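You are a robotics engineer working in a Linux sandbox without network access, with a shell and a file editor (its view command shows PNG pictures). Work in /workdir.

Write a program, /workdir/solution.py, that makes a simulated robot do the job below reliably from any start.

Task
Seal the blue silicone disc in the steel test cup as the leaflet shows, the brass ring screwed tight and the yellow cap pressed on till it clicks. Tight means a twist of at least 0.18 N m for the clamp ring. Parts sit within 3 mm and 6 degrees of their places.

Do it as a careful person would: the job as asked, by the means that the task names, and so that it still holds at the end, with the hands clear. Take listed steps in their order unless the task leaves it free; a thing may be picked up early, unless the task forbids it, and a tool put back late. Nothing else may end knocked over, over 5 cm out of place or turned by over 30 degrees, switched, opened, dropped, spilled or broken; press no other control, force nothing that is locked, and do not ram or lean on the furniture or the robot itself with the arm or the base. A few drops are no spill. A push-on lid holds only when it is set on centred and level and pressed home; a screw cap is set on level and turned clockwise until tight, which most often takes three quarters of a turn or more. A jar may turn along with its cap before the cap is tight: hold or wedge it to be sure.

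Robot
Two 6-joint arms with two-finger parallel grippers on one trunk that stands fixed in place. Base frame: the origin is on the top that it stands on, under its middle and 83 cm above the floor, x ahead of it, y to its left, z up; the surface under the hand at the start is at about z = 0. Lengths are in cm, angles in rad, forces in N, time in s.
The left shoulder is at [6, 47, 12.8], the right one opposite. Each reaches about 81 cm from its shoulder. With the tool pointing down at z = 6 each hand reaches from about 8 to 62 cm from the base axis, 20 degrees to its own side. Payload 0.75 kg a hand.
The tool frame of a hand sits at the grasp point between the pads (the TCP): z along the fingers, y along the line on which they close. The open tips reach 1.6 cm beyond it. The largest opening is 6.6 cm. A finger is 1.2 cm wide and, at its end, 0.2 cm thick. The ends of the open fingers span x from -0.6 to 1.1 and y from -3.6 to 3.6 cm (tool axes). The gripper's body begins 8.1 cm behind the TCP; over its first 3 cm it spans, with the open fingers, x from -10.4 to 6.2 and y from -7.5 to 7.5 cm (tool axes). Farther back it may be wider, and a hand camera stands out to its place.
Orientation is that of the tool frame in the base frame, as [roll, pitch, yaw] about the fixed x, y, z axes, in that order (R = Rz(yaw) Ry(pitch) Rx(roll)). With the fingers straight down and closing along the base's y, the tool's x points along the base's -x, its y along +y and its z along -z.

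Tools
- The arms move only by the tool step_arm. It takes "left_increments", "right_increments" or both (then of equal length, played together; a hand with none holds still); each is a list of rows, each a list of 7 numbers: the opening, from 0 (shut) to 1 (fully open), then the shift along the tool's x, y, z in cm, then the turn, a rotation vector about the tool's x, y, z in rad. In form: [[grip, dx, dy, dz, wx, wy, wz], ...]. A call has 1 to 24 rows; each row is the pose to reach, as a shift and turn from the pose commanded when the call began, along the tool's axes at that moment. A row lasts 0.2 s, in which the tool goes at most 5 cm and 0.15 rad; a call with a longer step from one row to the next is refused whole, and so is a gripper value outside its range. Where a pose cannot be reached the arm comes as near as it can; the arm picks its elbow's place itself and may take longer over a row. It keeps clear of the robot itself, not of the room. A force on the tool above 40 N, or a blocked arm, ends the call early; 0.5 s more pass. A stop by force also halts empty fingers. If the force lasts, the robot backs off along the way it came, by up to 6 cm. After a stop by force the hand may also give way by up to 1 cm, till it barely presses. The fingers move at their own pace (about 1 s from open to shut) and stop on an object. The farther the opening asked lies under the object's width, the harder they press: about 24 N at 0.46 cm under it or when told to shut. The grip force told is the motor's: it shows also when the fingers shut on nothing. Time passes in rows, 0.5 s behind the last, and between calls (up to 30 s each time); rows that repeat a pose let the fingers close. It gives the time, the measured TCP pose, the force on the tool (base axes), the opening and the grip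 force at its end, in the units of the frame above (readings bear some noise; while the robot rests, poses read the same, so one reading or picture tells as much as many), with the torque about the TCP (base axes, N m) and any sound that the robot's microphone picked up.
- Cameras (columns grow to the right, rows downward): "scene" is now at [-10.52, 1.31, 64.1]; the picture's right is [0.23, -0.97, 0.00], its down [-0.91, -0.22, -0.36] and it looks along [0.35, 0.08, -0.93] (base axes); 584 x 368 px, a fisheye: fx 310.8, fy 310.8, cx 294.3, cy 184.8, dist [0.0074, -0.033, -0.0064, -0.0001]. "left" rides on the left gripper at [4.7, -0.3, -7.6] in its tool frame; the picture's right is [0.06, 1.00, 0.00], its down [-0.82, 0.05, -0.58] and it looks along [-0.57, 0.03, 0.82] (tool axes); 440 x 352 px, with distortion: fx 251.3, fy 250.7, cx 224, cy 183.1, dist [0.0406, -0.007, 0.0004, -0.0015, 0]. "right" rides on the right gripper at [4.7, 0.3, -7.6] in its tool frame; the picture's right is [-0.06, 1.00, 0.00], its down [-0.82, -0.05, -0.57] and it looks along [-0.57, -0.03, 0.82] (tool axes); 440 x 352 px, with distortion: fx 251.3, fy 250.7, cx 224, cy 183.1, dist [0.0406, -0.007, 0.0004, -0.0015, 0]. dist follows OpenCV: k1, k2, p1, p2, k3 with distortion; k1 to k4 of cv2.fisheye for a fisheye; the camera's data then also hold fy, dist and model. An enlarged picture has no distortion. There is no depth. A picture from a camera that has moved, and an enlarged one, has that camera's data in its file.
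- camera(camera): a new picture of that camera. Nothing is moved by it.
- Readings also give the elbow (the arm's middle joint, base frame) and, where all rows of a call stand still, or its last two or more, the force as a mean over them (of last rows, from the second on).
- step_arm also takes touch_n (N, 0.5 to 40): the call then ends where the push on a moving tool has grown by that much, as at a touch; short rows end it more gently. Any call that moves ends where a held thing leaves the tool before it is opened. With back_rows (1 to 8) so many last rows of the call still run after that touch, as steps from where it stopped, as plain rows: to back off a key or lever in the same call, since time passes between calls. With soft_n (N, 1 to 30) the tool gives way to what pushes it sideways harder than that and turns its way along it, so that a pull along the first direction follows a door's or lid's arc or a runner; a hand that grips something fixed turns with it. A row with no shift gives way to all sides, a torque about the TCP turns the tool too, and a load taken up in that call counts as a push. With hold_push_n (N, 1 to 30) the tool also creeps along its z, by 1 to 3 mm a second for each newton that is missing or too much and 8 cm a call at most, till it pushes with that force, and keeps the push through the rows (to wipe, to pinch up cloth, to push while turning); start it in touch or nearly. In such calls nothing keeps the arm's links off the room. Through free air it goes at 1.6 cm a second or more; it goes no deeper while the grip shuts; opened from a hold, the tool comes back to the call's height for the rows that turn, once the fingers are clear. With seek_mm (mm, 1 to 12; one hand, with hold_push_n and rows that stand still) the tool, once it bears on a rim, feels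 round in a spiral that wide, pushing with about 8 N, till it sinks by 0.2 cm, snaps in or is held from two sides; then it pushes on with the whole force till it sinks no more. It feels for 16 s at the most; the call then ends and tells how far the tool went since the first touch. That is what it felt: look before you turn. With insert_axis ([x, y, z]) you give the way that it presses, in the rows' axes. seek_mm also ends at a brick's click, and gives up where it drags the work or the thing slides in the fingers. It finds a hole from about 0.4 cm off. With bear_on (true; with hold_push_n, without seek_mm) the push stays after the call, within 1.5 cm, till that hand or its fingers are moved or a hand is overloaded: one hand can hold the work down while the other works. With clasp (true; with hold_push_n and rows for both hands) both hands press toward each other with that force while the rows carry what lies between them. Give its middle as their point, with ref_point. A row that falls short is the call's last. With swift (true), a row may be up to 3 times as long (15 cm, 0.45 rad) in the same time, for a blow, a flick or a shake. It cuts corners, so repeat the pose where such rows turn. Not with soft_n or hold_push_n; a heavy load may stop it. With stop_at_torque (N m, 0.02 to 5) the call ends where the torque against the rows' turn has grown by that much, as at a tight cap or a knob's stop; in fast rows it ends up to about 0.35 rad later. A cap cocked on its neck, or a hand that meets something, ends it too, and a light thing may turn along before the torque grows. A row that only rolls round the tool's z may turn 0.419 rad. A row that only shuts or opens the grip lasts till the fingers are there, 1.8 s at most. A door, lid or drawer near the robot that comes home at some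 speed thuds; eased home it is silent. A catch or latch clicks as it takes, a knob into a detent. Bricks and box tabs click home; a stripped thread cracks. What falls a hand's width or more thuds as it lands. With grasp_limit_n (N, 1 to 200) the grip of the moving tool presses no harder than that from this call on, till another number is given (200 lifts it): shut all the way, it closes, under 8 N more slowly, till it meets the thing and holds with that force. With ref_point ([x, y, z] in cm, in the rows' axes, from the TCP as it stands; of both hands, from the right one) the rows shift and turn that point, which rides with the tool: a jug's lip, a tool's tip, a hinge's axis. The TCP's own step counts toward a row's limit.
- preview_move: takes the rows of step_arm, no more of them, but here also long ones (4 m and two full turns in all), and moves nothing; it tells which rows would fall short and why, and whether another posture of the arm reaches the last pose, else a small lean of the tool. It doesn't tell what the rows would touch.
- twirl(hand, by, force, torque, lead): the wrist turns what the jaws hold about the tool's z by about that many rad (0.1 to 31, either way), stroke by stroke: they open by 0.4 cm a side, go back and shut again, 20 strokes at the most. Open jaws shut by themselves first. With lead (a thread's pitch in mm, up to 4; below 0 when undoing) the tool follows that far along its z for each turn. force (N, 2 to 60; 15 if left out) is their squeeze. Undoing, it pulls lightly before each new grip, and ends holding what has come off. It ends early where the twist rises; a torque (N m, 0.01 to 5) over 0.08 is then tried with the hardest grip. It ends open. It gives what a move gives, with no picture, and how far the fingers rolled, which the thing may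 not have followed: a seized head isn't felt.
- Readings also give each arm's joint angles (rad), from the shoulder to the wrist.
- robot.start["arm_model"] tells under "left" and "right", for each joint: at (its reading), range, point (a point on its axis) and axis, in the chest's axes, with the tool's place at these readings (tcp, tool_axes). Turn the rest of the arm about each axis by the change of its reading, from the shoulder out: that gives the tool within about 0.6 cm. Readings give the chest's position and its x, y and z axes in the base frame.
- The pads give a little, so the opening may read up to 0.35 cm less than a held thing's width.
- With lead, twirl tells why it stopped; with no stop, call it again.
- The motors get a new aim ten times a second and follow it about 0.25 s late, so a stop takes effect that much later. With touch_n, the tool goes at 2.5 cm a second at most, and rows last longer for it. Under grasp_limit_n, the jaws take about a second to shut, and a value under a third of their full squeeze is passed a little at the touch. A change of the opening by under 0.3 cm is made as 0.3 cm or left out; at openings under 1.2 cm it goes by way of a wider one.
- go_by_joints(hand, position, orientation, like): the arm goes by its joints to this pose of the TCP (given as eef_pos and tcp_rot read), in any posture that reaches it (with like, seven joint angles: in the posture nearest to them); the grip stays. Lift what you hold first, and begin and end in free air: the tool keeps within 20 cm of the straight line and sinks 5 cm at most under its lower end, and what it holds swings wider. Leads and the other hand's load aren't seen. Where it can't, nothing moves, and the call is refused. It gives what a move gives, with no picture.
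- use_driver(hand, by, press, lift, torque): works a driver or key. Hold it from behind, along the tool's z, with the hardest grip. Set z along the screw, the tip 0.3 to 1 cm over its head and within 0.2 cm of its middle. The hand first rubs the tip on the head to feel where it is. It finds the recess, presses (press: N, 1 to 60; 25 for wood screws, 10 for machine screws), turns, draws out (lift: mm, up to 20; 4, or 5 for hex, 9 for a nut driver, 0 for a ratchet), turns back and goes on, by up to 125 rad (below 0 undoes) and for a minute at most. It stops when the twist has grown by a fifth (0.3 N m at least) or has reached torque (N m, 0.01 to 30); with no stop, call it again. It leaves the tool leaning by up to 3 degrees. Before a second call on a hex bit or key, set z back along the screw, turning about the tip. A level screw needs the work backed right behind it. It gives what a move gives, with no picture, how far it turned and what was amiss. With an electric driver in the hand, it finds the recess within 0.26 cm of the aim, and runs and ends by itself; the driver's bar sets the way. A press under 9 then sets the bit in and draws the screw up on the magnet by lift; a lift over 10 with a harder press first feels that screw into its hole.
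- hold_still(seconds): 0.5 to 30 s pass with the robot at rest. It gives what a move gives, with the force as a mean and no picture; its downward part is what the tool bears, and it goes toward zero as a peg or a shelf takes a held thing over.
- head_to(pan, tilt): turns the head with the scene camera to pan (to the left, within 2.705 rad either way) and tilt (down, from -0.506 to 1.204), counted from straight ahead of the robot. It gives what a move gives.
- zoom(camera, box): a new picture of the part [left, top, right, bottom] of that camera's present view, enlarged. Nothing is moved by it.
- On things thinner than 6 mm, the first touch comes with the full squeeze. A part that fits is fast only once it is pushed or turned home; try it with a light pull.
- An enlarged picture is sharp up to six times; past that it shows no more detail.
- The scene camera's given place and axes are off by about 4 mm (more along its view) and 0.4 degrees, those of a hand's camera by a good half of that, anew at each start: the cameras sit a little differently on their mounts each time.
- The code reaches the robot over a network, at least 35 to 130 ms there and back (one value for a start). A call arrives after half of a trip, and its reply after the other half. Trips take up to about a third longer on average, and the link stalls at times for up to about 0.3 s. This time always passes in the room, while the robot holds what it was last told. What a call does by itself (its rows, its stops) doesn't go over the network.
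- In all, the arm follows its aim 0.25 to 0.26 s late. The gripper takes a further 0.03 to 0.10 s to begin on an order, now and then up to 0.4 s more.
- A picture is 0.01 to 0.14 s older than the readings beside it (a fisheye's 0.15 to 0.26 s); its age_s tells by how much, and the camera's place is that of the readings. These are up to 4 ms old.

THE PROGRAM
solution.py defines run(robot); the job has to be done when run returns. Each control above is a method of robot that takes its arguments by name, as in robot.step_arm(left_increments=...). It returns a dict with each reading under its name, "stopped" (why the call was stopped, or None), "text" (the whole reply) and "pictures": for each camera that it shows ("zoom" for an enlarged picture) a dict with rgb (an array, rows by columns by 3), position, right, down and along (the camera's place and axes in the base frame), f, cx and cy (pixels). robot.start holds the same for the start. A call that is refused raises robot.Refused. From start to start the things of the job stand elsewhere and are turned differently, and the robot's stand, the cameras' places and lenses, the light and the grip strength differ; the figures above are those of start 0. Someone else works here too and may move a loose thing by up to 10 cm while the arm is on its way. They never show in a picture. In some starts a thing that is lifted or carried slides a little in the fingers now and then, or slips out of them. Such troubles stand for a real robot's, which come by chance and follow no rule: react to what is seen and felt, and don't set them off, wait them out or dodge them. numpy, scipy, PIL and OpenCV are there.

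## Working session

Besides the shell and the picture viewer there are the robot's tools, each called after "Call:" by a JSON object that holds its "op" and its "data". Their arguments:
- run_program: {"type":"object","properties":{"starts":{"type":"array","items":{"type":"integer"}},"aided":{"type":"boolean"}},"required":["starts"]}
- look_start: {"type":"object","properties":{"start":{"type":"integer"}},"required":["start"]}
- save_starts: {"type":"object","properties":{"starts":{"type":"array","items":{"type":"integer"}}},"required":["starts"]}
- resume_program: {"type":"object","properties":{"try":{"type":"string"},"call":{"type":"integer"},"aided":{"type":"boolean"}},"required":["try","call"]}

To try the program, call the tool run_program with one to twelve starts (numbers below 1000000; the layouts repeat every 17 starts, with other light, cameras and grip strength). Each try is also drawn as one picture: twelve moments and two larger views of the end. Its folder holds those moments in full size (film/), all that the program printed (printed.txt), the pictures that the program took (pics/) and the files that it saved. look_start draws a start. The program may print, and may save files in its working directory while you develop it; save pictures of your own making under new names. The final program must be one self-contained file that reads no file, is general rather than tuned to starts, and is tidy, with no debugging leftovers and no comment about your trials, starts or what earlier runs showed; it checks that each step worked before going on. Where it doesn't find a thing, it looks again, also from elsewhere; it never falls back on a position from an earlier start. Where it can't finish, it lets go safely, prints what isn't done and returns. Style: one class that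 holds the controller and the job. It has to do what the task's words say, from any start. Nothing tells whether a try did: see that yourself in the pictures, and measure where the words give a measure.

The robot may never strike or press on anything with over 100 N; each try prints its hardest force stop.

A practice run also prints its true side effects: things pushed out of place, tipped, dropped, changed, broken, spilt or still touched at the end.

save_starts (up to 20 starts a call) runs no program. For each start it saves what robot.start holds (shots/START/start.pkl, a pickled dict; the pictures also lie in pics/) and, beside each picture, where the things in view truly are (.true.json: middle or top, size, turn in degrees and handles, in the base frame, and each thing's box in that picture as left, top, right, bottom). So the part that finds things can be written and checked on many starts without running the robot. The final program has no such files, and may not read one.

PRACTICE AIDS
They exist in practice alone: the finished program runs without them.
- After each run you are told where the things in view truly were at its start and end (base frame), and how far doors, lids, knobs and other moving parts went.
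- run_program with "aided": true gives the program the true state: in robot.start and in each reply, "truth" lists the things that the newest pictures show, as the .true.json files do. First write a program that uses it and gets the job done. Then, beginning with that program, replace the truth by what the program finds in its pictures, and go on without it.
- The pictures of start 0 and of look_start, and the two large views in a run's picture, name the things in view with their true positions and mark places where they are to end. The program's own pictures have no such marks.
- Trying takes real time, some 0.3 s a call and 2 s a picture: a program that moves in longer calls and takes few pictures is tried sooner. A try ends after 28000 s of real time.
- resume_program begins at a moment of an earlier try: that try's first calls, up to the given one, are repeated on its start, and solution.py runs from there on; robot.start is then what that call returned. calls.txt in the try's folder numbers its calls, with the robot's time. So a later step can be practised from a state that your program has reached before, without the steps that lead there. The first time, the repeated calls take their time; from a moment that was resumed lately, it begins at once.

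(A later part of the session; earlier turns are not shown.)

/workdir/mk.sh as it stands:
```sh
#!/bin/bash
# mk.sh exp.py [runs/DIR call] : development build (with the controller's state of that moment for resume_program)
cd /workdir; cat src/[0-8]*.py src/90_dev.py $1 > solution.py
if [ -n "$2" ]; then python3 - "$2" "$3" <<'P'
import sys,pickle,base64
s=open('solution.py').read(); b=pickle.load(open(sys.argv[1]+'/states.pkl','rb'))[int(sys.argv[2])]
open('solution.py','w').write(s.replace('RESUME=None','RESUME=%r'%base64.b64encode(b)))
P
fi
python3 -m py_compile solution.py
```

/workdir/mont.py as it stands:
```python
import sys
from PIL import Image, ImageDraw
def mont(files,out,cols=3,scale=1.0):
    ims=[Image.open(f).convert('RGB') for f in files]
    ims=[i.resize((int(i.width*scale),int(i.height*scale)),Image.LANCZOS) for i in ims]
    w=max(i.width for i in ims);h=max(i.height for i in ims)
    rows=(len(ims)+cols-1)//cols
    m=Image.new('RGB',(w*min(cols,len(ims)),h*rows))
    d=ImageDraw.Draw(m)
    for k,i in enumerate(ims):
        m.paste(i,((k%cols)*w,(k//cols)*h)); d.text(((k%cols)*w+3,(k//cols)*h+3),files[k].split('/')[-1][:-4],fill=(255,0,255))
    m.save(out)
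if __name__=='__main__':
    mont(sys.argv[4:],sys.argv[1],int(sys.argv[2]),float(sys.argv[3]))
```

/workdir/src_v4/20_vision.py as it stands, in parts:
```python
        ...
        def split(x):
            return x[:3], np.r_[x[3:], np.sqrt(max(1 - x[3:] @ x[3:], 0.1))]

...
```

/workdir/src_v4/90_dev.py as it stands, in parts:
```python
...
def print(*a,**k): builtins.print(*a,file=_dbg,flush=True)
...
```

Call:
{"op": "run_program", "data": {"starts": [63,64,65,66,67,68,69,70,71,72]}}

```text
start 63: the simulator could not run this start; take another

start 64: the program ran to its end; ended at 476 s after 310 calls; force stops 0; side effects: none; picture: runs/056_start64/film.png
truly, at the start (base frame, cm): test cup middle [20.8, 0.0, 2.2], turned 59.0 degrees; desiccant capsule middle [31.0, 20.4, 1.8], turned -94.0 degrees; flat gasket middle [23.5, 21.0, 1.7], turned -94.0 degrees; silicone disc middle [23.0, 13.0, 1.7], turned -94.0 degrees; flat gasket middle [30.4, 12.4, 1.7], turned -94.0 degrees; slip ring middle [23.5, -14.0, 2.0], turned -95.0 degrees; clamp ring middle [28.9, -32.0, 1.2], turned -61.0 degrees; dust cap middle [9.1, -29.7, 0.6], turned -138.0 degrees; parts board middle [26.1, -18.3, 0.9], turned -95.0 degrees; parts board middle [26.2, 16.7, 0.9], turned -94.0 degrees; table sign middle [54.0, 28.0, 5.5], turned -174.0 degrees; wiring chart middle [65.0, 42.7, 17.6], turned 180.0 degrees; sealed pad case middle [32.2, -42.5, 1.6], turned -86.0 degrees; leaflet middle [70.4, -8.0, 13.3], turned -103.0 degrees; parts board middle [27.0, -42.5, 0.4], turned -90.0 degrees; sealed button tin middle [23.5, -42.5, 1.7], turned -97.0 degrees
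truly, at the end (base frame, cm): test cup middle [20.9, -0.1, 2.2], turned 49.0 degrees; desiccant capsule middle [21.0, -0.2, 2.0], turned -112.0 degrees; flat gasket middle [20.9, -0.1, 3.8], turned -100.0 degrees; clamp ring middle [20.9, -0.1, 4.6], turned -77.0 degrees; dust cap middle [20.9, -0.1, 5.6], turned -137.0 degrees; sealed button tin middle [23.5, -42.5, 1.7], turned -97.0 degrees; parts board middle [27.0, -42.5, 0.4], turned -90.0 degrees; sealed pad case middle [32.2, -42.5, 1.6], turned -86.0 degrees; parts board middle [26.1, -18.3, 0.9], turned -95.0 degrees; parts board middle [26.2, 16.8, 0.9], turned -94.0 degrees; rubber strip middle [35.0, 60.0, 1.9], turned 180.0 degrees; parts board middle [35.0, 60.5, 0.8], turned 180.0 degrees; table sign middle [54.0, 28.0, 5.5], turned -174.0 degrees
truly, parts that move: sixth island drawer slides from 0 (shut) to 360 (open) mm: 0 at the start, 0 to 0 on the way, 0 at the end; seventh island drawer slides from 0 (shut) to 360 (open) mm: 0 at the start, 0 to 0 on the way, 0 at the end

start 65: the program ran to its end; ended at 542 s after 378 calls; force stops 0; side effects: none; picture: runs/056_start65/film.png
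truly, at the start (base frame, cm): test cup middle [9.0, 6.2, 2.2], turned 96.0 degrees; desiccant capsule middle [27.3, 28.1, 1.8], turned -76.0 degrees; flat gasket middle [20.0, 26.2, 1.7], turned -76.0 degrees; silicone disc middle [22.0, 18.5, 1.7], turned -76.0 degrees; flat gasket middle [29.2, 20.3, 1.7], turned -76.0 degrees; slip ring middle [18.8, -15.4, 2.0], turned -79.0 degrees; clamp ring middle [32.4, -19.9, 1.8], turned 57.0 degrees; dust cap middle [21.8, -4.4, 0.6], turned -175.0 degrees; parts board middle [22.5, -18.7, 0.9], turned -79.0 degrees; rubber strip middle [35.0, 60.0, 1.9], turned 180.0 degrees; table sign middle [54.0, 28.0, 5.5], turned -174.0 degrees; wiring chart middle [65.0, 42.7, 17.6], turned 180.0 degrees; parts board middle [23.9, 23.1, 0.9], turned -76.0 degrees; parts board middle [35.0, 60.5, 0.8], turned 180.0 degrees; strip fixture middle [54.0, 58.8, 3.7], turned 180.0 degrees
truly, at the end (base frame, cm): test cup middle [29.2, 1.6, 2.2], turned -27.0 degrees; clamp ring middle [29.2, 1.6, 4.6], turned -83.0 degrees; dust cap middle [29.2, 1.6, 5.6], turned -177.0 degrees; sealed button tin middle [23.5, -42.5, 1.7], turned -97.0 degrees; parts board middle [27.0, -42.5, 0.4], turned -90.0 degrees; sealed pad case middle [32.2, -42.5, 1.6], turned -86.0 degrees; parts board middle [23.9, 23.1, 0.9], turned -76.0 degrees; parts board middle [22.5, -18.7, 0.9], turned -79.0 degrees; rubber strip middle [35.0, 60.0, 1.9], turned 180.0 degrees; parts board middle [35.0, 60.5, 0.8], turned 180.0 degrees; table sign middle [54.0, 28.0, 5.5], turned -174.0 degrees
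truly, parts that move: sixth island drawer slides from 0 (shut) to 360 (open) mm: 0 at the start, 0 to 0 on the way, 0 at the end

start 66: the program ran to its end; ended at 828 s after 510 calls; force stops 0; side effects: none; picture: runs/056_start66/film.png
truly, at the start (base frame, cm): test cup middle [14.2, 6.0, 2.2], turned -95.0 degrees; desiccant capsule middle [29.1, 24.7, 1.8], turned -95.0 degrees; flat gasket middle [21.6, 25.3, 1.7], turned -95.0 degrees; silicone disc middle [20.9, 17.4, 1.7], turned -95.0 degrees; flat gasket middle [28.3, 16.7, 1.7], turned -95.0 degrees; slip ring middle [19.4, -14.6, 2.0], turned -84.0 degrees; clamp ring middle [39.8, -26.2, 1.2], turned 115.0 degrees; dust cap middle [8.4, -22.5, 0.6], turned 176.0 degrees; parts board middle [22.8, -18.3, 0.9], turned -84.0 degrees; parts board middle [24.2, 21.1, 0.9], turned -95.0 degrees; leaflet middle [68.3, -11.6, 13.3], turned -94.0 degrees; table sign middle [54.0, 28.0, 5.5], turned -174.0 degrees; sealed pad case middle [32.2, -42.5, 1.6], turned -86.0 degrees; parts board middle [27.0, -42.5, 0.4], turned -90.0 degrees; sealed button tin middle [23.5, -42.5, 1.7], turned -97.0 degrees
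truly, at the end (base frame, cm): test cup middle [21.2, -0.1, 2.2], turned 87.0 degrees; desiccant capsule middle [21.3, -0.2, 2.0], turned 88.0 degrees; flat gasket middle [21.2, -0.1, 3.4], turned 92.0 degrees; flat gasket middle [21.2, -0.1, 3.8], turned -61.0 degrees; clamp ring middle [21.2, -0.1, 4.6], turned -64.0 degrees; dust cap middle [21.2, -0.1, 5.6], turned 178.0 degrees; sealed button tin middle [23.5, -42.5, 1.7], turned -97.0 degrees; parts board middle [27.0, -42.5, 0.4], turned -90.0 degrees; sealed pad case middle [32.2, -42.5, 1.6], turned -86.0 degrees; parts board middle [24.3, 21.1, 0.9], turned -95.0 degrees; parts board middle [22.8, -18.3, 0.9], turned -84.0 degrees; rubber strip middle [35.0, 60.0, 1.9], turned 180.0 degrees; parts board middle [35.0, 60.5, 0.8], turned 180.0 degrees; table sign middle [54.0, 28.0, 5.5], turned -174.0 degrees
truly, parts that move: sixth island drawer slides from 0 (shut) to 360 (open) mm: 0 at the start, 0 to 0 on the way, 0 at the end

start 67: the program ran to its end; ended at 1076 s after 746 calls; force stops 0; side effects: none; picture: runs/056_start67/film.png
truly, at the start (base frame, cm): test cup middle [25.5, -4.1, 2.2], turned -111.0 degrees; desiccant capsule middle [29.1, 22.8, 1.8], turned -104.0 degrees; flat gasket middle [21.8, 24.6, 1.7], turned -104.0 degrees; silicone disc middle [19.8, 16.9, 1.7], turned -104.0 degrees; flat gasket middle [27.1, 15.0, 1.7], turned -104.0 degrees; slip ring middle [23.9, -15.6, 2.0], turned -101.0 degrees; clamp ring middle [40.7, -24.4, 1.2], turned -131.0 degrees; dust cap middle [15.0, 0.8, 0.6], turned -89.0 degrees; parts board middle [23.7, 20.0, 0.9], turned -104.0 degrees; parts board middle [26.1, -20.1, 0.9], turned -101.0 degrees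; table sign middle [54.0, 28.0, 5.5], turned -174.0 degrees; leaflet middle [68.5, -3.6, 13.3], turned -98.0 degrees; sealed pad case middle [32.2, -42.5, 1.6], turned -86.0 degrees; parts board middle [27.0, -42.5, 0.4], turned -90.0 degrees; sealed button tin middle [23.5, -42.5, 1.7], turned -97.0 degrees; wiring chart middle [65.0, 42.7, 17.6], turned 180.0 degrees
truly, at the end (base frame, cm): test cup middle [24.6, -3.4, 2.2], turned 71.0 degrees; desiccant capsule middle [24.6, -3.5, 2.0], turned 75.0 degrees; flat gasket middle [24.6, -3.3, 3.8], turned 28.0 degrees; clamp ring middle [24.6, -3.4, 4.6], turned 48.0 degrees; dust cap middle [24.6, -3.4, 5.6], turned -88.0 degrees; sealed button tin middle [23.5, -42.5, 1.7], turned -97.0 degrees; parts board middle [27.0, -42.5, 0.4], turned -90.0 degrees; sealed pad case middle [32.2, -42.5, 1.6], turned -86.0 degrees; parts board middle [23.7, 20.0, 0.9], turned -104.0 degrees; parts board middle [26.0, -20.2, 0.9], turned -101.0 degrees; rubber strip middle [35.0, 60.0, 1.9], turned 180.0 degrees; parts board middle [35.0, 60.5, 0.8], turned 180.0 degrees; table sign middle [54.3, 26.0, 5.5], turned -168.0 degrees
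truly, parts that move: sixth island drawer slides from 0 (shut) to 360 (open) mm: 0 at the start, 0 to 0 on the way, 0 at the end

start 68: the program ran to its end; ended at 705 s after 540 calls; force stops 0; side effects: vc seal1 on the floor; vc disc on the floor; picture: runs/056_start68/film.png
truly, at the start (base frame, cm): test cup middle [2.5, -23.5, 2.2], turned -140.0 degrees; desiccant capsule middle [29.5, 14.4, 1.8], turned -78.0 degrees; flat gasket middle [22.2, 12.9, 1.7], turned -78.0 degrees; silicone disc middle [23.8, 5.1, 1.7], turned -78.0 degrees; flat gasket middle [31.1, 6.6, 1.7], turned -78.0 degrees; slip ring middle [21.6, -14.4, 2.0], turned -89.0 degrees; clamp ring middle [38.6, -27.2, 1.2], turned -127.0 degrees; dust cap middle [11.1, 6.5, 0.6], turned -108.0 degrees; rubber strip middle [35.0, 60.0, 1.9], turned 180.0 degrees; parts board middle [35.0, 60.5, 0.8], turned 180.0 degrees; strip fixture middle [54.0, 58.8, 3.7], turned 180.0 degrees; wiring chart middle [65.0, 42.7, 17.6], turned 180.0 degrees; table sign middle [54.0, 28.0, 5.5], turned -174.0 degrees; sealed pad case middle [32.2, -42.5, 1.6], turned -86.0 degrees; sealed button tin middle [23.5, -42.5, 1.7], turned -97.0 degrees; parts board middle [27.0, -42.5, 0.4], turned -90.0 degrees
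truly, at the end (base frame, cm): test cup middle [17.6, -5.1, 2.2], turned -140.0 degrees; desiccant capsule middle [17.7, -5.1, 2.0], turned -68.0 degrees; flat gasket middle [22.2, 12.9, 1.7], turned -78.0 degrees; silicone disc middle [-121.9, -47.6, -82.9], turned 66.0 degrees; slip ring middle [21.6, -14.4, 2.0], turned -89.0 degrees; clamp ring middle [38.6, -27.2, 1.2], turned -127.0 degrees; dust cap middle [11.1, 6.5, 0.6], turned -108.0 degrees; sealed button tin middle [23.5, -42.5, 1.7], turned -97.0 degrees; parts board middle [27.0, -42.5, 0.4], turned -90.0 degrees; sealed pad case middle [32.2, -42.5, 1.6], turned -86.0 degrees; parts board middle [24.6, -18.3, 0.9], turned -89.0 degrees; parts board middle [25.9, 9.6, 0.9], turned -78.0 degrees; rubber strip middle [35.0, 60.0, 1.9], turned 180.0 degrees; parts board middle [35.0, 60.5, 0.8], turned 180.0 degrees; table sign middle [54.0, 28.0, 5.5], turned -174.0 degrees
truly, parts that move: sixth island drawer slides from 0 (shut) to 360 (open) mm: 0 at the start, 0 to 0 on the way, 0 at the end
Not fitted: disc, gasket, slip ring, clamp ring, cap (the disc is nowhere to be seen).

start 69: the program ran to its end; ended at 625 s after 421 calls; force stops 0; side effects: none; picture: runs/056_start69/film.png
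truly, at the start (base frame, cm): test cup middle [22.9, -5.2, 2.2], turned -177.0 degrees; desiccant capsule middle [30.1, 24.3, 1.8], turned -97.0 degrees; flat gasket middle [22.6, 25.2, 1.7], turned -97.0 degrees; silicone disc middle [21.6, 17.3, 1.7], turned -97.0 degrees; flat gasket middle [29.1, 16.4, 1.7], turned -97.0 degrees; slip ring middle [21.5, -15.6, 2.0], turned -97.0 degrees; clamp ring middle [27.8, -20.3, 2.0], turned -98.0 degrees; dust cap middle [14.8, -29.0, 1.0], turned -149.0 degrees; parts board middle [25.1, 20.9, 0.9], turned -97.0 degrees; parts board middle [24.0, -19.9, 0.9], turned -97.0 degrees; table sign middle [54.0, 28.0, 5.5], turned -174.0 degrees; sealed button tin middle [23.5, -42.5, 1.7], turned -97.0 degrees; sealed pad case middle [32.2, -42.5, 1.6], turned -86.0 degrees; parts board middle [27.0, -42.5, 0.4], turned -90.0 degrees; leaflet middle [67.3, -6.1, 13.3], turned -102.0 degrees; wiring chart middle [65.0, 42.7, 17.6], turned 180.0 degrees
truly, at the end (base frame, cm): test cup middle [17.2, -5.6, 2.2], turned 150.0 degrees; desiccant capsule middle [17.2, -5.6, 2.0], turned -136.0 degrees; flat gasket middle [17.2, -5.6, 3.8], turned -134.0 degrees; silicone disc middle [17.2, -5.6, 3.6], turned -130.0 degrees; flat gasket middle [17.1, -5.6, 3.4], turned 102.0 degrees; clamp ring middle [17.2, -5.6, 4.6], turned -139.0 degrees; dust cap middle [17.2, -5.6, 5.6], turned 149.0 degrees; sealed button tin middle [23.5, -42.5, 1.7], turned -97.0 degrees; parts board middle [27.0, -42.5, 0.4], turned -90.0 degrees; sealed pad case middle [32.2, -42.5, 1.6], turned -86.0 degrees; parts board middle [24.0, -19.9, 0.9], turned -97.0 degrees; parts board middle [25.1, 21.0, 0.9], turned -97.0 degrees; rubber strip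 middle [35.0, 60.0, 1.9], turned 180.0 degrees; parts board middle [35.0, 60.5, 0.8], turned 180.0 degrees; table sign middle [54.0, 28.0, 5.5], turned -174.0 degrees
truly, parts that move: sixth island drawer slides from 0 (shut) to 360 (open) mm: 0 at the start, 0 to 0 on the way, 0 at the end

start 70: the program ran to its end; ended at 809 s after 532 calls; force stops 0; side effects: none; picture: runs/056_start70/film.png
truly, at the start (base frame, cm): test cup middle [22.3, -0.8, 2.2], turned -104.0 degrees; desiccant capsule middle [31.2, 24.9, 1.8], turned -103.0 degrees; flat gasket middle [23.9, 26.6, 1.7], turned -103.0 degrees; silicone disc middle [22.1, 18.8, 1.7], turned -103.0 degrees; flat gasket middle [29.4, 17.1, 1.7], turned -103.0 degrees; slip ring middle [20.5, -16.6, 2.0], turned -98.0 degrees; clamp ring middle [27.7, -30.7, 1.8], turned 91.0 degrees; dust cap middle [8.0, -9.7, 0.6], turned -115.0 degrees; parts board middle [25.9, 22.0, 0.9], turned -103.0 degrees; table sign middle [54.0, 28.0, 5.5], turned -174.0 degrees; parts board middle [22.9, -21.0, 0.9], turned -98.0 degrees; wiring chart middle [65.0, 42.7, 17.6], turned 180.0 degrees; sealed button tin middle [23.5, -42.5, 1.7], turned -97.0 degrees; sealed pad case middle [32.2, -42.5, 1.6], turned -86.0 degrees; parts board middle [27.0, -42.5, 0.4], turned -90.0 degrees; rubber strip middle [35.0, 60.0, 1.9], turned 180.0 degrees
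truly, at the end (base frame, cm): test cup middle [22.3, -0.8, 2.2], turned -104.0 degrees; desiccant capsule middle [22.2, -0.8, 2.0], turned -102.0 degrees; flat gasket middle [23.6, 27.0, 1.7], turned -104.0 degrees; silicone disc middle [22.3, -0.8, 3.6], turned -102.0 degrees; slip ring middle [20.5, -16.6, 2.0], turned -98.0 degrees; clamp ring middle [27.7, -30.7, 1.8], turned 91.0 degrees; dust cap middle [8.0, -9.7, 0.6], turned -115.0 degrees; sealed button tin middle [23.5, -42.5, 1.7], turned -97.0 degrees; parts board middle [27.0, -42.5, 0.4], turned -90.0 degrees; sealed pad case middle [32.2, -42.5, 1.6], turned -86.0 degrees; parts board middle [25.9, 22.1, 0.9], turned -103.0 degrees; parts board middle [22.9, -21.0, 0.9], turned -98.0 degrees; rubber strip middle [35.0, 60.0, 1.9], turned 180.0 degrees; parts board middle [35.0, 60.5, 0.8], turned 180.0 degrees; table sign middle [54.0, 28.0, 5.5], turned -174.0 degrees
truly, parts that move: sixth island drawer slides from 0 (shut) to 360 (open) mm: 0 at the start, 0 to 0 on the way, 0 at the end; seventh island drawer slides from 0 (shut) to 360 (open) mm: 0 at the start, 0 to 0 on the way, 0 at the end
Not fitted: gasket, slip ring, clamp ring, cap (the gasket is not where it was seen).

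start 71: the program ran to its end; ended at 580 s after 390 calls; force stops 0; side effects: none; picture: runs/056_start71/film.png
truly, at the start (base frame, cm): test cup middle [11.7, 12.3, 2.2], turned -98.0 degrees; desiccant capsule middle [30.0, 17.7, 1.8], turned -88.0 degrees; flat gasket middle [22.5, 17.5, 1.7], turned -88.0 degrees; silicone disc middle [22.7, 9.5, 1.7], turned -88.0 degrees; flat gasket middle [30.2, 9.7, 1.7], turned -88.0 degrees; slip ring middle [18.0, -15.9, 2.0], turned -100.0 degrees; clamp ring middle [29.6, -29.9, 1.6], turned 29.0 degrees; dust cap middle [10.3, 2.2, 0.6], turned -56.0 degrees; parts board middle [25.6, 13.6, 0.9], turned -88.0 degrees; parts board middle [20.2, -20.4, 0.9], turned -100.0 degrees; table sign middle [54.0, 28.0, 5.5], turned -174.0 degrees; leaflet middle [71.8, -11.6, 13.3], turned -104.0 degrees; sealed pad case middle [32.2, -42.5, 1.6], turned -86.0 degrees; parts board middle [27.0, -42.5, 0.4], turned -90.0 degrees; sealed button tin middle [23.5, -42.5, 1.7], turned -97.0 degrees
truly, at the end (base frame, cm): test cup middle [19.0, -2.8, 2.2], turned -122.0 degrees; desiccant capsule middle [19.0, -2.9, 2.0], turned -101.0 degrees; flat gasket middle [19.0, -2.8, 3.4], turned -123.0 degrees; flat gasket middle [19.1, -2.7, 3.8], turned -131.0 degrees; clamp ring middle [19.0, -2.8, 4.6], turned 11.0 degrees; dust cap middle [19.0, -2.8, 5.6], turned -27.0 degrees; sealed button tin middle [23.5, -42.5, 1.7], turned -97.0 degrees; parts board middle [27.0, -42.5, 0.4], turned -90.0 degrees; sealed pad case middle [32.2, -42.5, 1.6], turned -86.0 degrees; parts board middle [20.2, -20.4, 0.9], turned -100.0 degrees; parts board middle [25.6, 13.6, 0.9], turned -88.0 degrees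; rubber strip middle [35.0, 60.0, 1.9], turned 180.0 degrees; parts board middle [35.0, 60.5, 0.8], turned 180.0 degrees; table sign middle [54.0, 28.0, 5.5], turned -174.0 degrees
truly, parts that move: sixth island drawer slides from 0 (shut) to 360 (open) mm: 0 at the start, 0 to 0 on the way, 0 at the end

start 72: the program ran to its end; ended at 550 s after 382 calls; force stops 0; side effects: none; picture: runs/056_start72/film.png
truly, at the start (base frame, cm): test cup middle [24.9, 4.6, 2.2], turned -5.0 degrees; desiccant capsule middle [28.3, 28.8, 1.8], turned -68.0 degrees; flat gasket middle [21.4, 26.1, 1.7], turned -68.0 degrees; silicone disc middle [24.3, 18.6, 1.7], turned -68.0 degrees; flat gasket middle [31.3, 21.4, 1.7], turned -68.0 degrees; slip ring middle [14.8, -14.3, 2.0], turned -99.0 degrees; clamp ring middle [39.9, -28.8, 1.2], turned 58.0 degrees; dust cap middle [15.0, 2.3, 0.6], turned 91.0 degrees; parts board middle [25.6, 23.5, 0.9], turned -68.0 degrees; parts board middle [17.2, -18.7, 0.9], turned -99.0 degrees; leaflet middle [67.1, -8.5, 13.3], turned -104.0 degrees; table sign middle [54.0, 28.0, 5.5], turned -174.0 degrees; sealed pad case middle [32.2, -42.5, 1.6], turned -86.0 degrees; parts board middle [27.0, -42.5, 0.4], turned -90.0 degrees
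truly, at the end (base frame, cm): test cup middle [24.9, 4.6, 2.2], turned -5.0 degrees; desiccant capsule middle [24.9, 4.5, 2.0], turned -69.0 degrees; flat gasket middle [24.9, 4.6, 3.8], turned -77.0 degrees; silicone disc middle [24.9, 4.6, 3.6], turned -68.0 degrees; flat gasket middle [24.9, 4.6, 3.4], turned -68.0 degrees; slip ring middle [24.9, 4.5, 4.2], turned -99.0 degrees; clamp ring middle [26.6, -0.8, 1.2], turned 59.0 degrees; dust cap middle [15.0, 2.3, 0.6], turned 91.0 degrees; sealed button tin middle [23.5, -42.5, 1.7], turned -97.0 degrees; parts board middle [27.0, -42.5, 0.4], turned -90.0 degrees; sealed pad case middle [32.2, -42.5, 1.6], turned -86.0 degrees; parts board middle [25.6, 23.7, 0.9], turned -69.0 degrees; parts board middle [17.2, -18.7, 0.9], turned -99.0 degrees; rubber strip middle [35.0, 60.0, 1.9], turned 180.0 degrees; parts board middle [35.0, 60.5, 0.8], turned 180.0 degrees; table sign middle [54.0, 28.0, 5.5], turned -174.0 degrees
truly, parts that move: sixth island drawer slides from 0 (shut) to 360 (open) mm: 0 at the start, 0 to 0 on the way, 0 at the end
Not fitted: clamp ring, cap (the cup is not where it was seen).
```

```bash
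cd /workdir; ls runs/056_start68 ; ls runs/056_start68/pics | wc -l; sed -n '1,6p' runs/056_start68/calls.txt | cut -c1-250; ./mk.sh none.py
```

```text
calls.txt
film
film.png
pics
printed.txt
solution.py
608
1 3.0 s step_arm
2 5.1 s step_arm
3 6.6 s head_to
4 6.6 s camera
5 6.7 s zoom
6 6.8 s zoom
```

View /workdir/runs/056_start68/film.png

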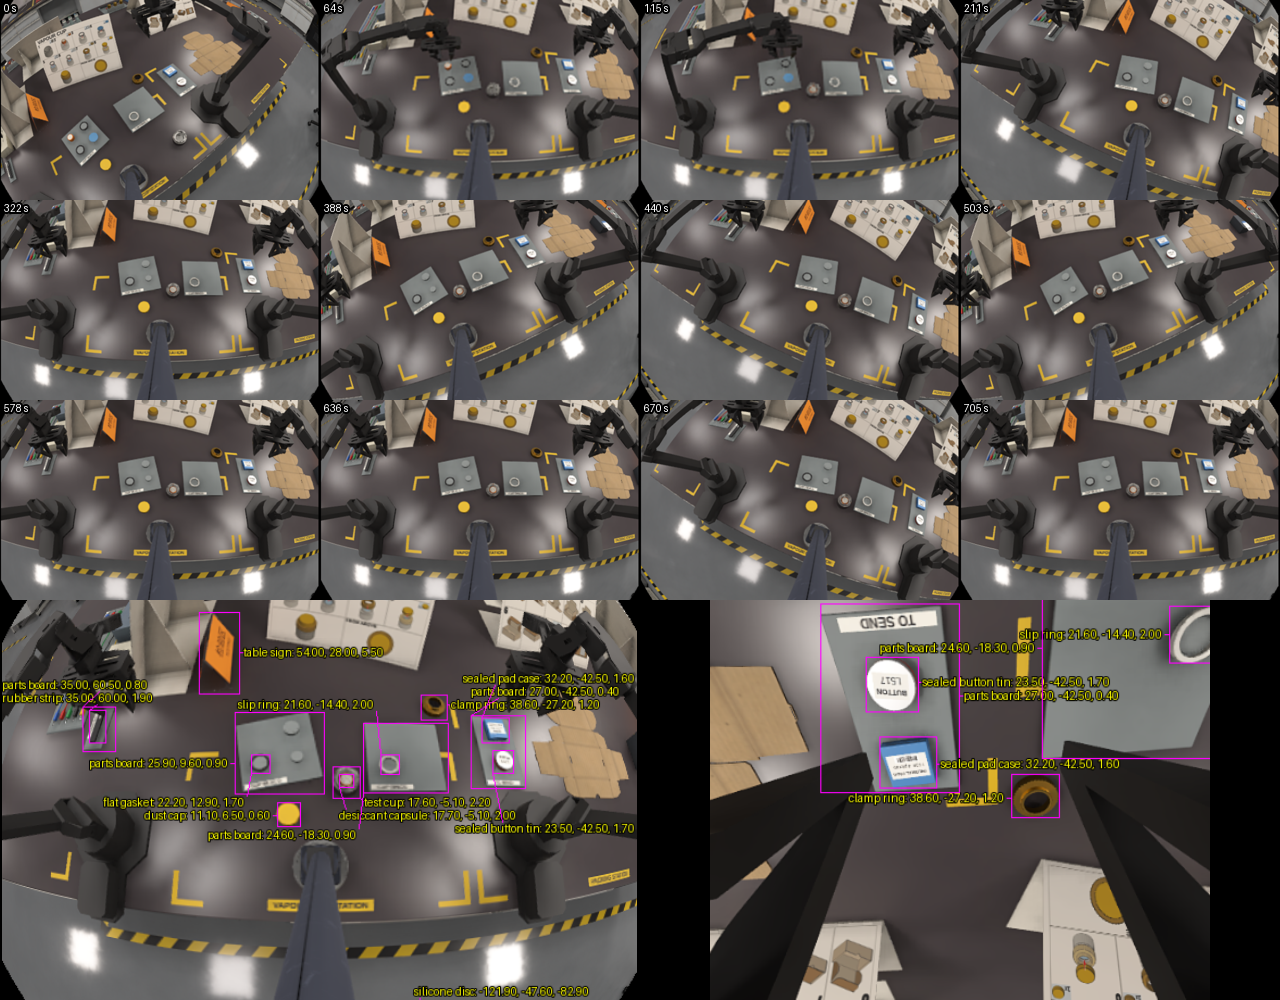

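```bash
cd /workdir; d=runs/056_start68; awk '$2>100 && $2<215' $d/calls.txt | awk '{printf "%s:%s(%s) ", $1,substr($4,1,4),$2}' | cut -c1-2500; echo; ls $d/pics | sed -n '1,60p' | tr '\n' ' '
```

```text
68:step(100.6) 69:zoom(100.7) 70:step(102.7) 71:step(104.0) 72:step(105.4) 73:zoom(105.4) 74:step(106.9) 75:step(108.5) 76:step(109.8) 77:zoom(109.9) 78:step(113.8) 79:step(115.3) 80:zoom(115.4) 81:step(117.4) 82:zoom(117.5) 83:step(119.3) 84:step(120.6) 85:zoom(120.7) 86:step(121.7) 87:step(122.8) 88:step(123.5) 89:step(124.3) 90:step(125.0) 91:step(125.8) 92:step(127.6) 93:step(128.9) 94:step(134.6) 95:step(135.3) 96:step(136.1) 97:step(136.8) 98:step(138.4) 99:zoom(138.4) 100:step(139.4) 101:step(140.1) 102:step(140.9) 103:step(142.4) 104:step(145.0) 105:step(146.7) 106:step(149.2) 107:zoom(149.2) 108:step(150.8) 109:step(152.2) 110:step(153.5) 111:step(154.9) 112:step(156.2) 113:step(157.6) 114:zoom(157.6) 115:step(159.4) 116:step(160.9) 117:step(162.3) 118:zoom(162.3) 119:step(165.7) 120:step(167.4) 121:zoom(167.5) 122:step(169.3) 123:zoom(169.4) 124:step(171.2) 125:zoom(171.2) 126:step(174.4) 127:step(176.0) 128:zoom(176.0) 129:step(177.0) 130:step(177.7) 131:step(178.5) 132:step(180.0) 133:step(181.8) 134:step(183.6) 135:step(186.0) 136:zoom(186.0) 137:step(187.9) 138:step(189.2) 139:step(190.6) 140:zoom(190.6) 141:step(192.2) 142:step(193.8) 143:step(195.1) 144:zoom(195.2) 145:step(198.7) 146:step(200.1) 147:zoom(200.1) 148:step(207.4) 149:head(208.4) 150:came(208.5) 151:zoom(208.5) 152:zoom(208.6) 153:head(211.2) 154:came(211.2) 155:zoom(211.3) 156:zoom(211.4) 157:zoom(211.5) 158:zoom(211.6) 159:zoom(211.7) 160:zoom(211.7) 

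000_left.json 000_left.png 000_right.json 000_right.png 000_scene.json 000_scene.png 005_scene.json 005_scene.png 006_zoom.json 006_zoom.png 007_zoom.json 007_zoom.png 009_zoom.json 009_zoom.png 012_zoom.json 012_zoom.png 014_zoom.json 014_zoom.png 016_zoom.json 016_zoom.png 020_zoom.json 020_zoom.png 024_zoom.json 024_zoom.png 033_zoom.json 033_zoom.png 041_scene.json 041_scene.png 042_zoom.json 042_zoom.png 043_zoom.json 043_zoom.png 046_zoom.json 046_zoom.png 048_zoom.json 048_zoom.png 051_zoom.json 051_zoom.png 053_zoom.json 053_zoom.png 055_zoom.json 055_zoom.png 059_zoom.json 059_zoom.png 065_zoom.json 065_zoom.png 067_zoom.json 067_zoom.png 071_zoom.json 071_zoom.png 075_zoom.json 075_zoom.png 084_zoom.json 084_zoom.png 089_zoom.json 089_zoom.png 094_zoom.json 094_zoom.png 098_zoom.json 098_zoom.png 
```

```bash
cd /workdir; d=runs/056_start68; ls $d/pics/*zoom.png | sed -n '24,46p' | xargs -n1 basename | tr '\n' ' '; python3 mont.py /tmp/m.png 5 0.6 $(ls $d/pics/*zoom.png | sed -n '26,40p')
```

```text
094_zoom.png 098_zoom.png 100_zoom.png 103_zoom.png 120_zoom.png 129_zoom.png 137_zoom.png 142_zoom.png 145_zoom.png 147_zoom.png 150_zoom.png 153_zoom.png 162_zoom.png 166_zoom.png 171_zoom.png 174_zoom.png 179_zoom.png 180_zoom.png 183_zoom.png 184_zoom.png 185_zoom.png 186_zoom.png 187_zoom.png 
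```

View /tmp/m.png

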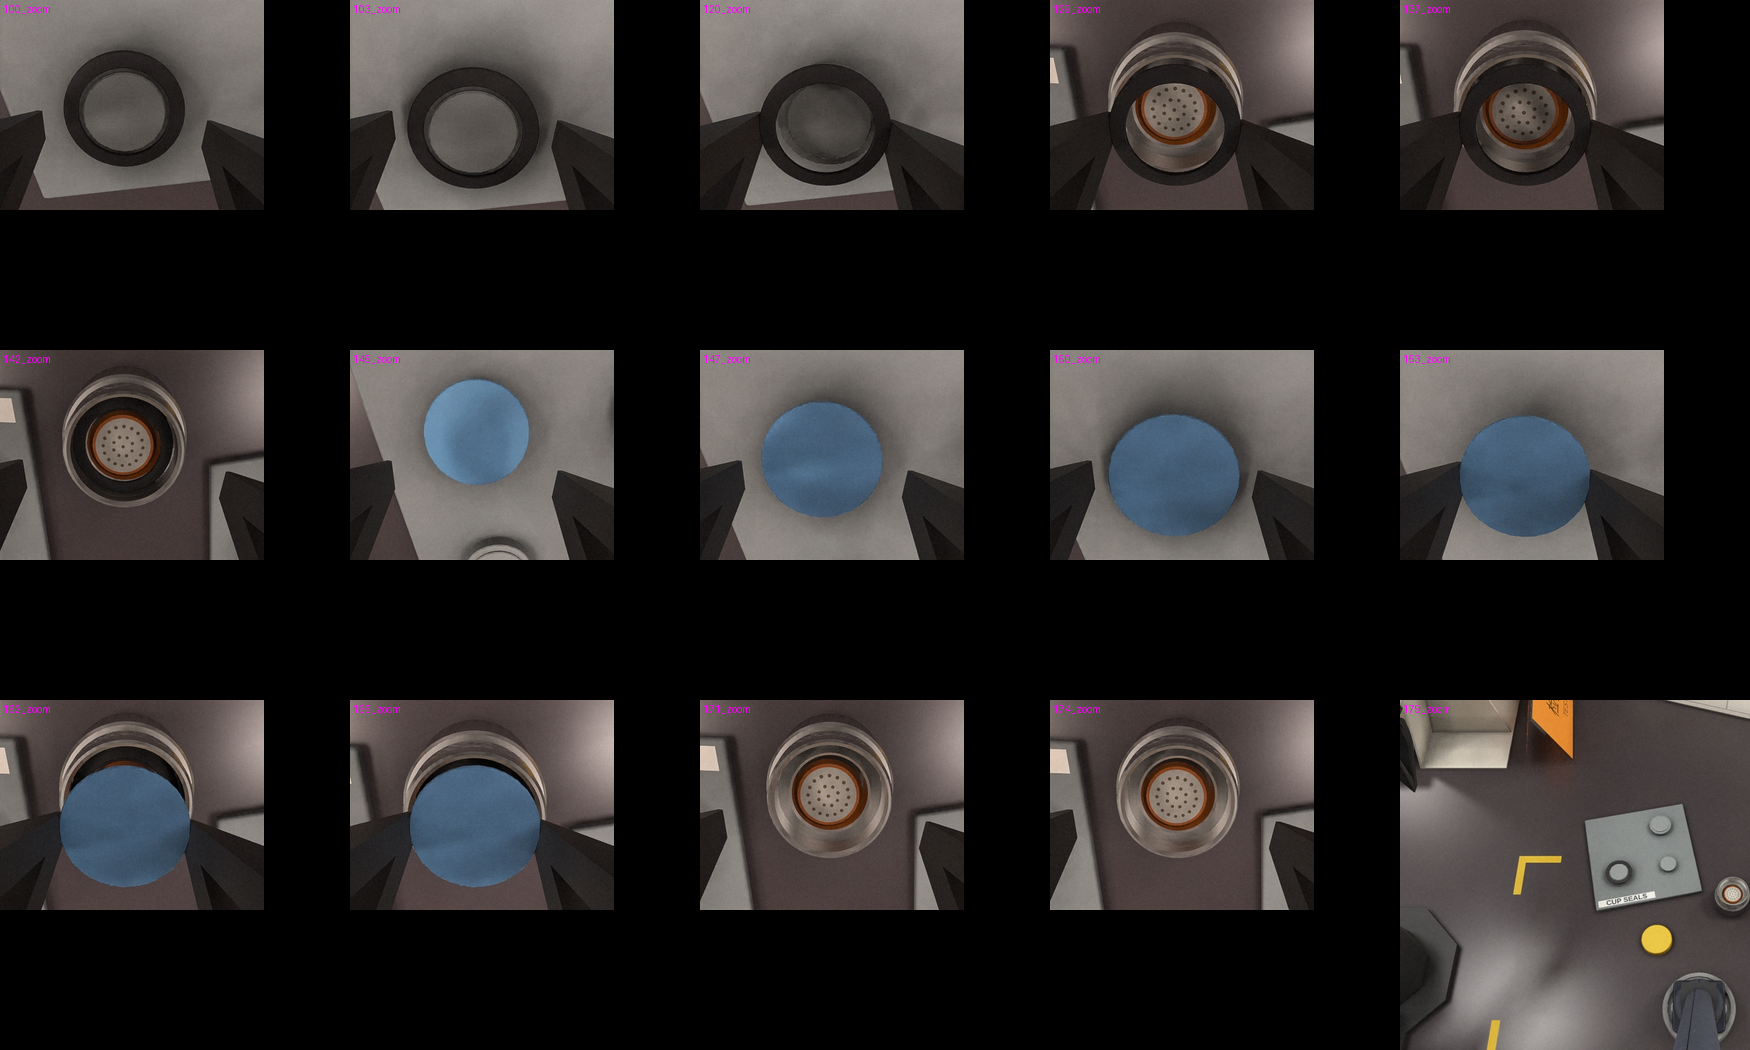

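```bash
cd /workdir; d=runs/056_start70; ls $d/pics/*zoom.png | wc -l; python3 - <<'E'
import glob,cv2,numpy as np
for d,a,b,o in (('runs/056_start70',28,60,'/tmp/m.png'),('runs/056_start72',44,76,'/tmp/n.png')):
    F=sorted(glob.glob(d+'/pics/*zoom.png'),key=lambda f:int(f.split('/')[-1].split('_')[0]))[a:b]; T=[]
    for f in F:
        im=cv2.resize(cv2.imread(f),(200,160),interpolation=cv2.INTER_AREA); cv2.putText(im,f.split('/')[-1][:3],(2,12),0,.45,(255,0,255)); T.append(im)
    T+=[T[0]*0]*(-len(T)%8); cv2.imwrite(o,np.vstack([np.hstack(T[i:i+8]) for i in range(0,len(T),8)]))
E
cat > strip.py <<'E'
"""strip.py RUNDIR a b [out]: zoom pictures a..b of a run as one sheet"""
import glob,cv2,sys,numpy as np
d,a,b=sys.argv[1],int(sys.argv[2]),int(sys.argv[3]); o=sys.argv[4] if len(sys.argv)>4 else '/tmp/m.png'
F=sorted(glob.glob(d+'/pics/*zoom.png'),key=lambda f:int(f.split('/')[-1].split('_')[0])); print(len(F)); T=[]
for i,f in list(enumerate(F))[a:b]:
    im=cv2.resize(cv2.imread(f),(200,160),interpolation=cv2.INTER_AREA); cv2.putText(im,'%d:'%i+f.split('/')[-1].split('_')[0],(2,12),0,.45,(255,0,255)); T.append(im)
T+=[T[0]*0]*(-len(T)%8); cv2.imwrite(o,np.vstack([np.hstack(T[i:i+8]) for i in range(0,len(T),8)]))
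E
```

```text
229
```

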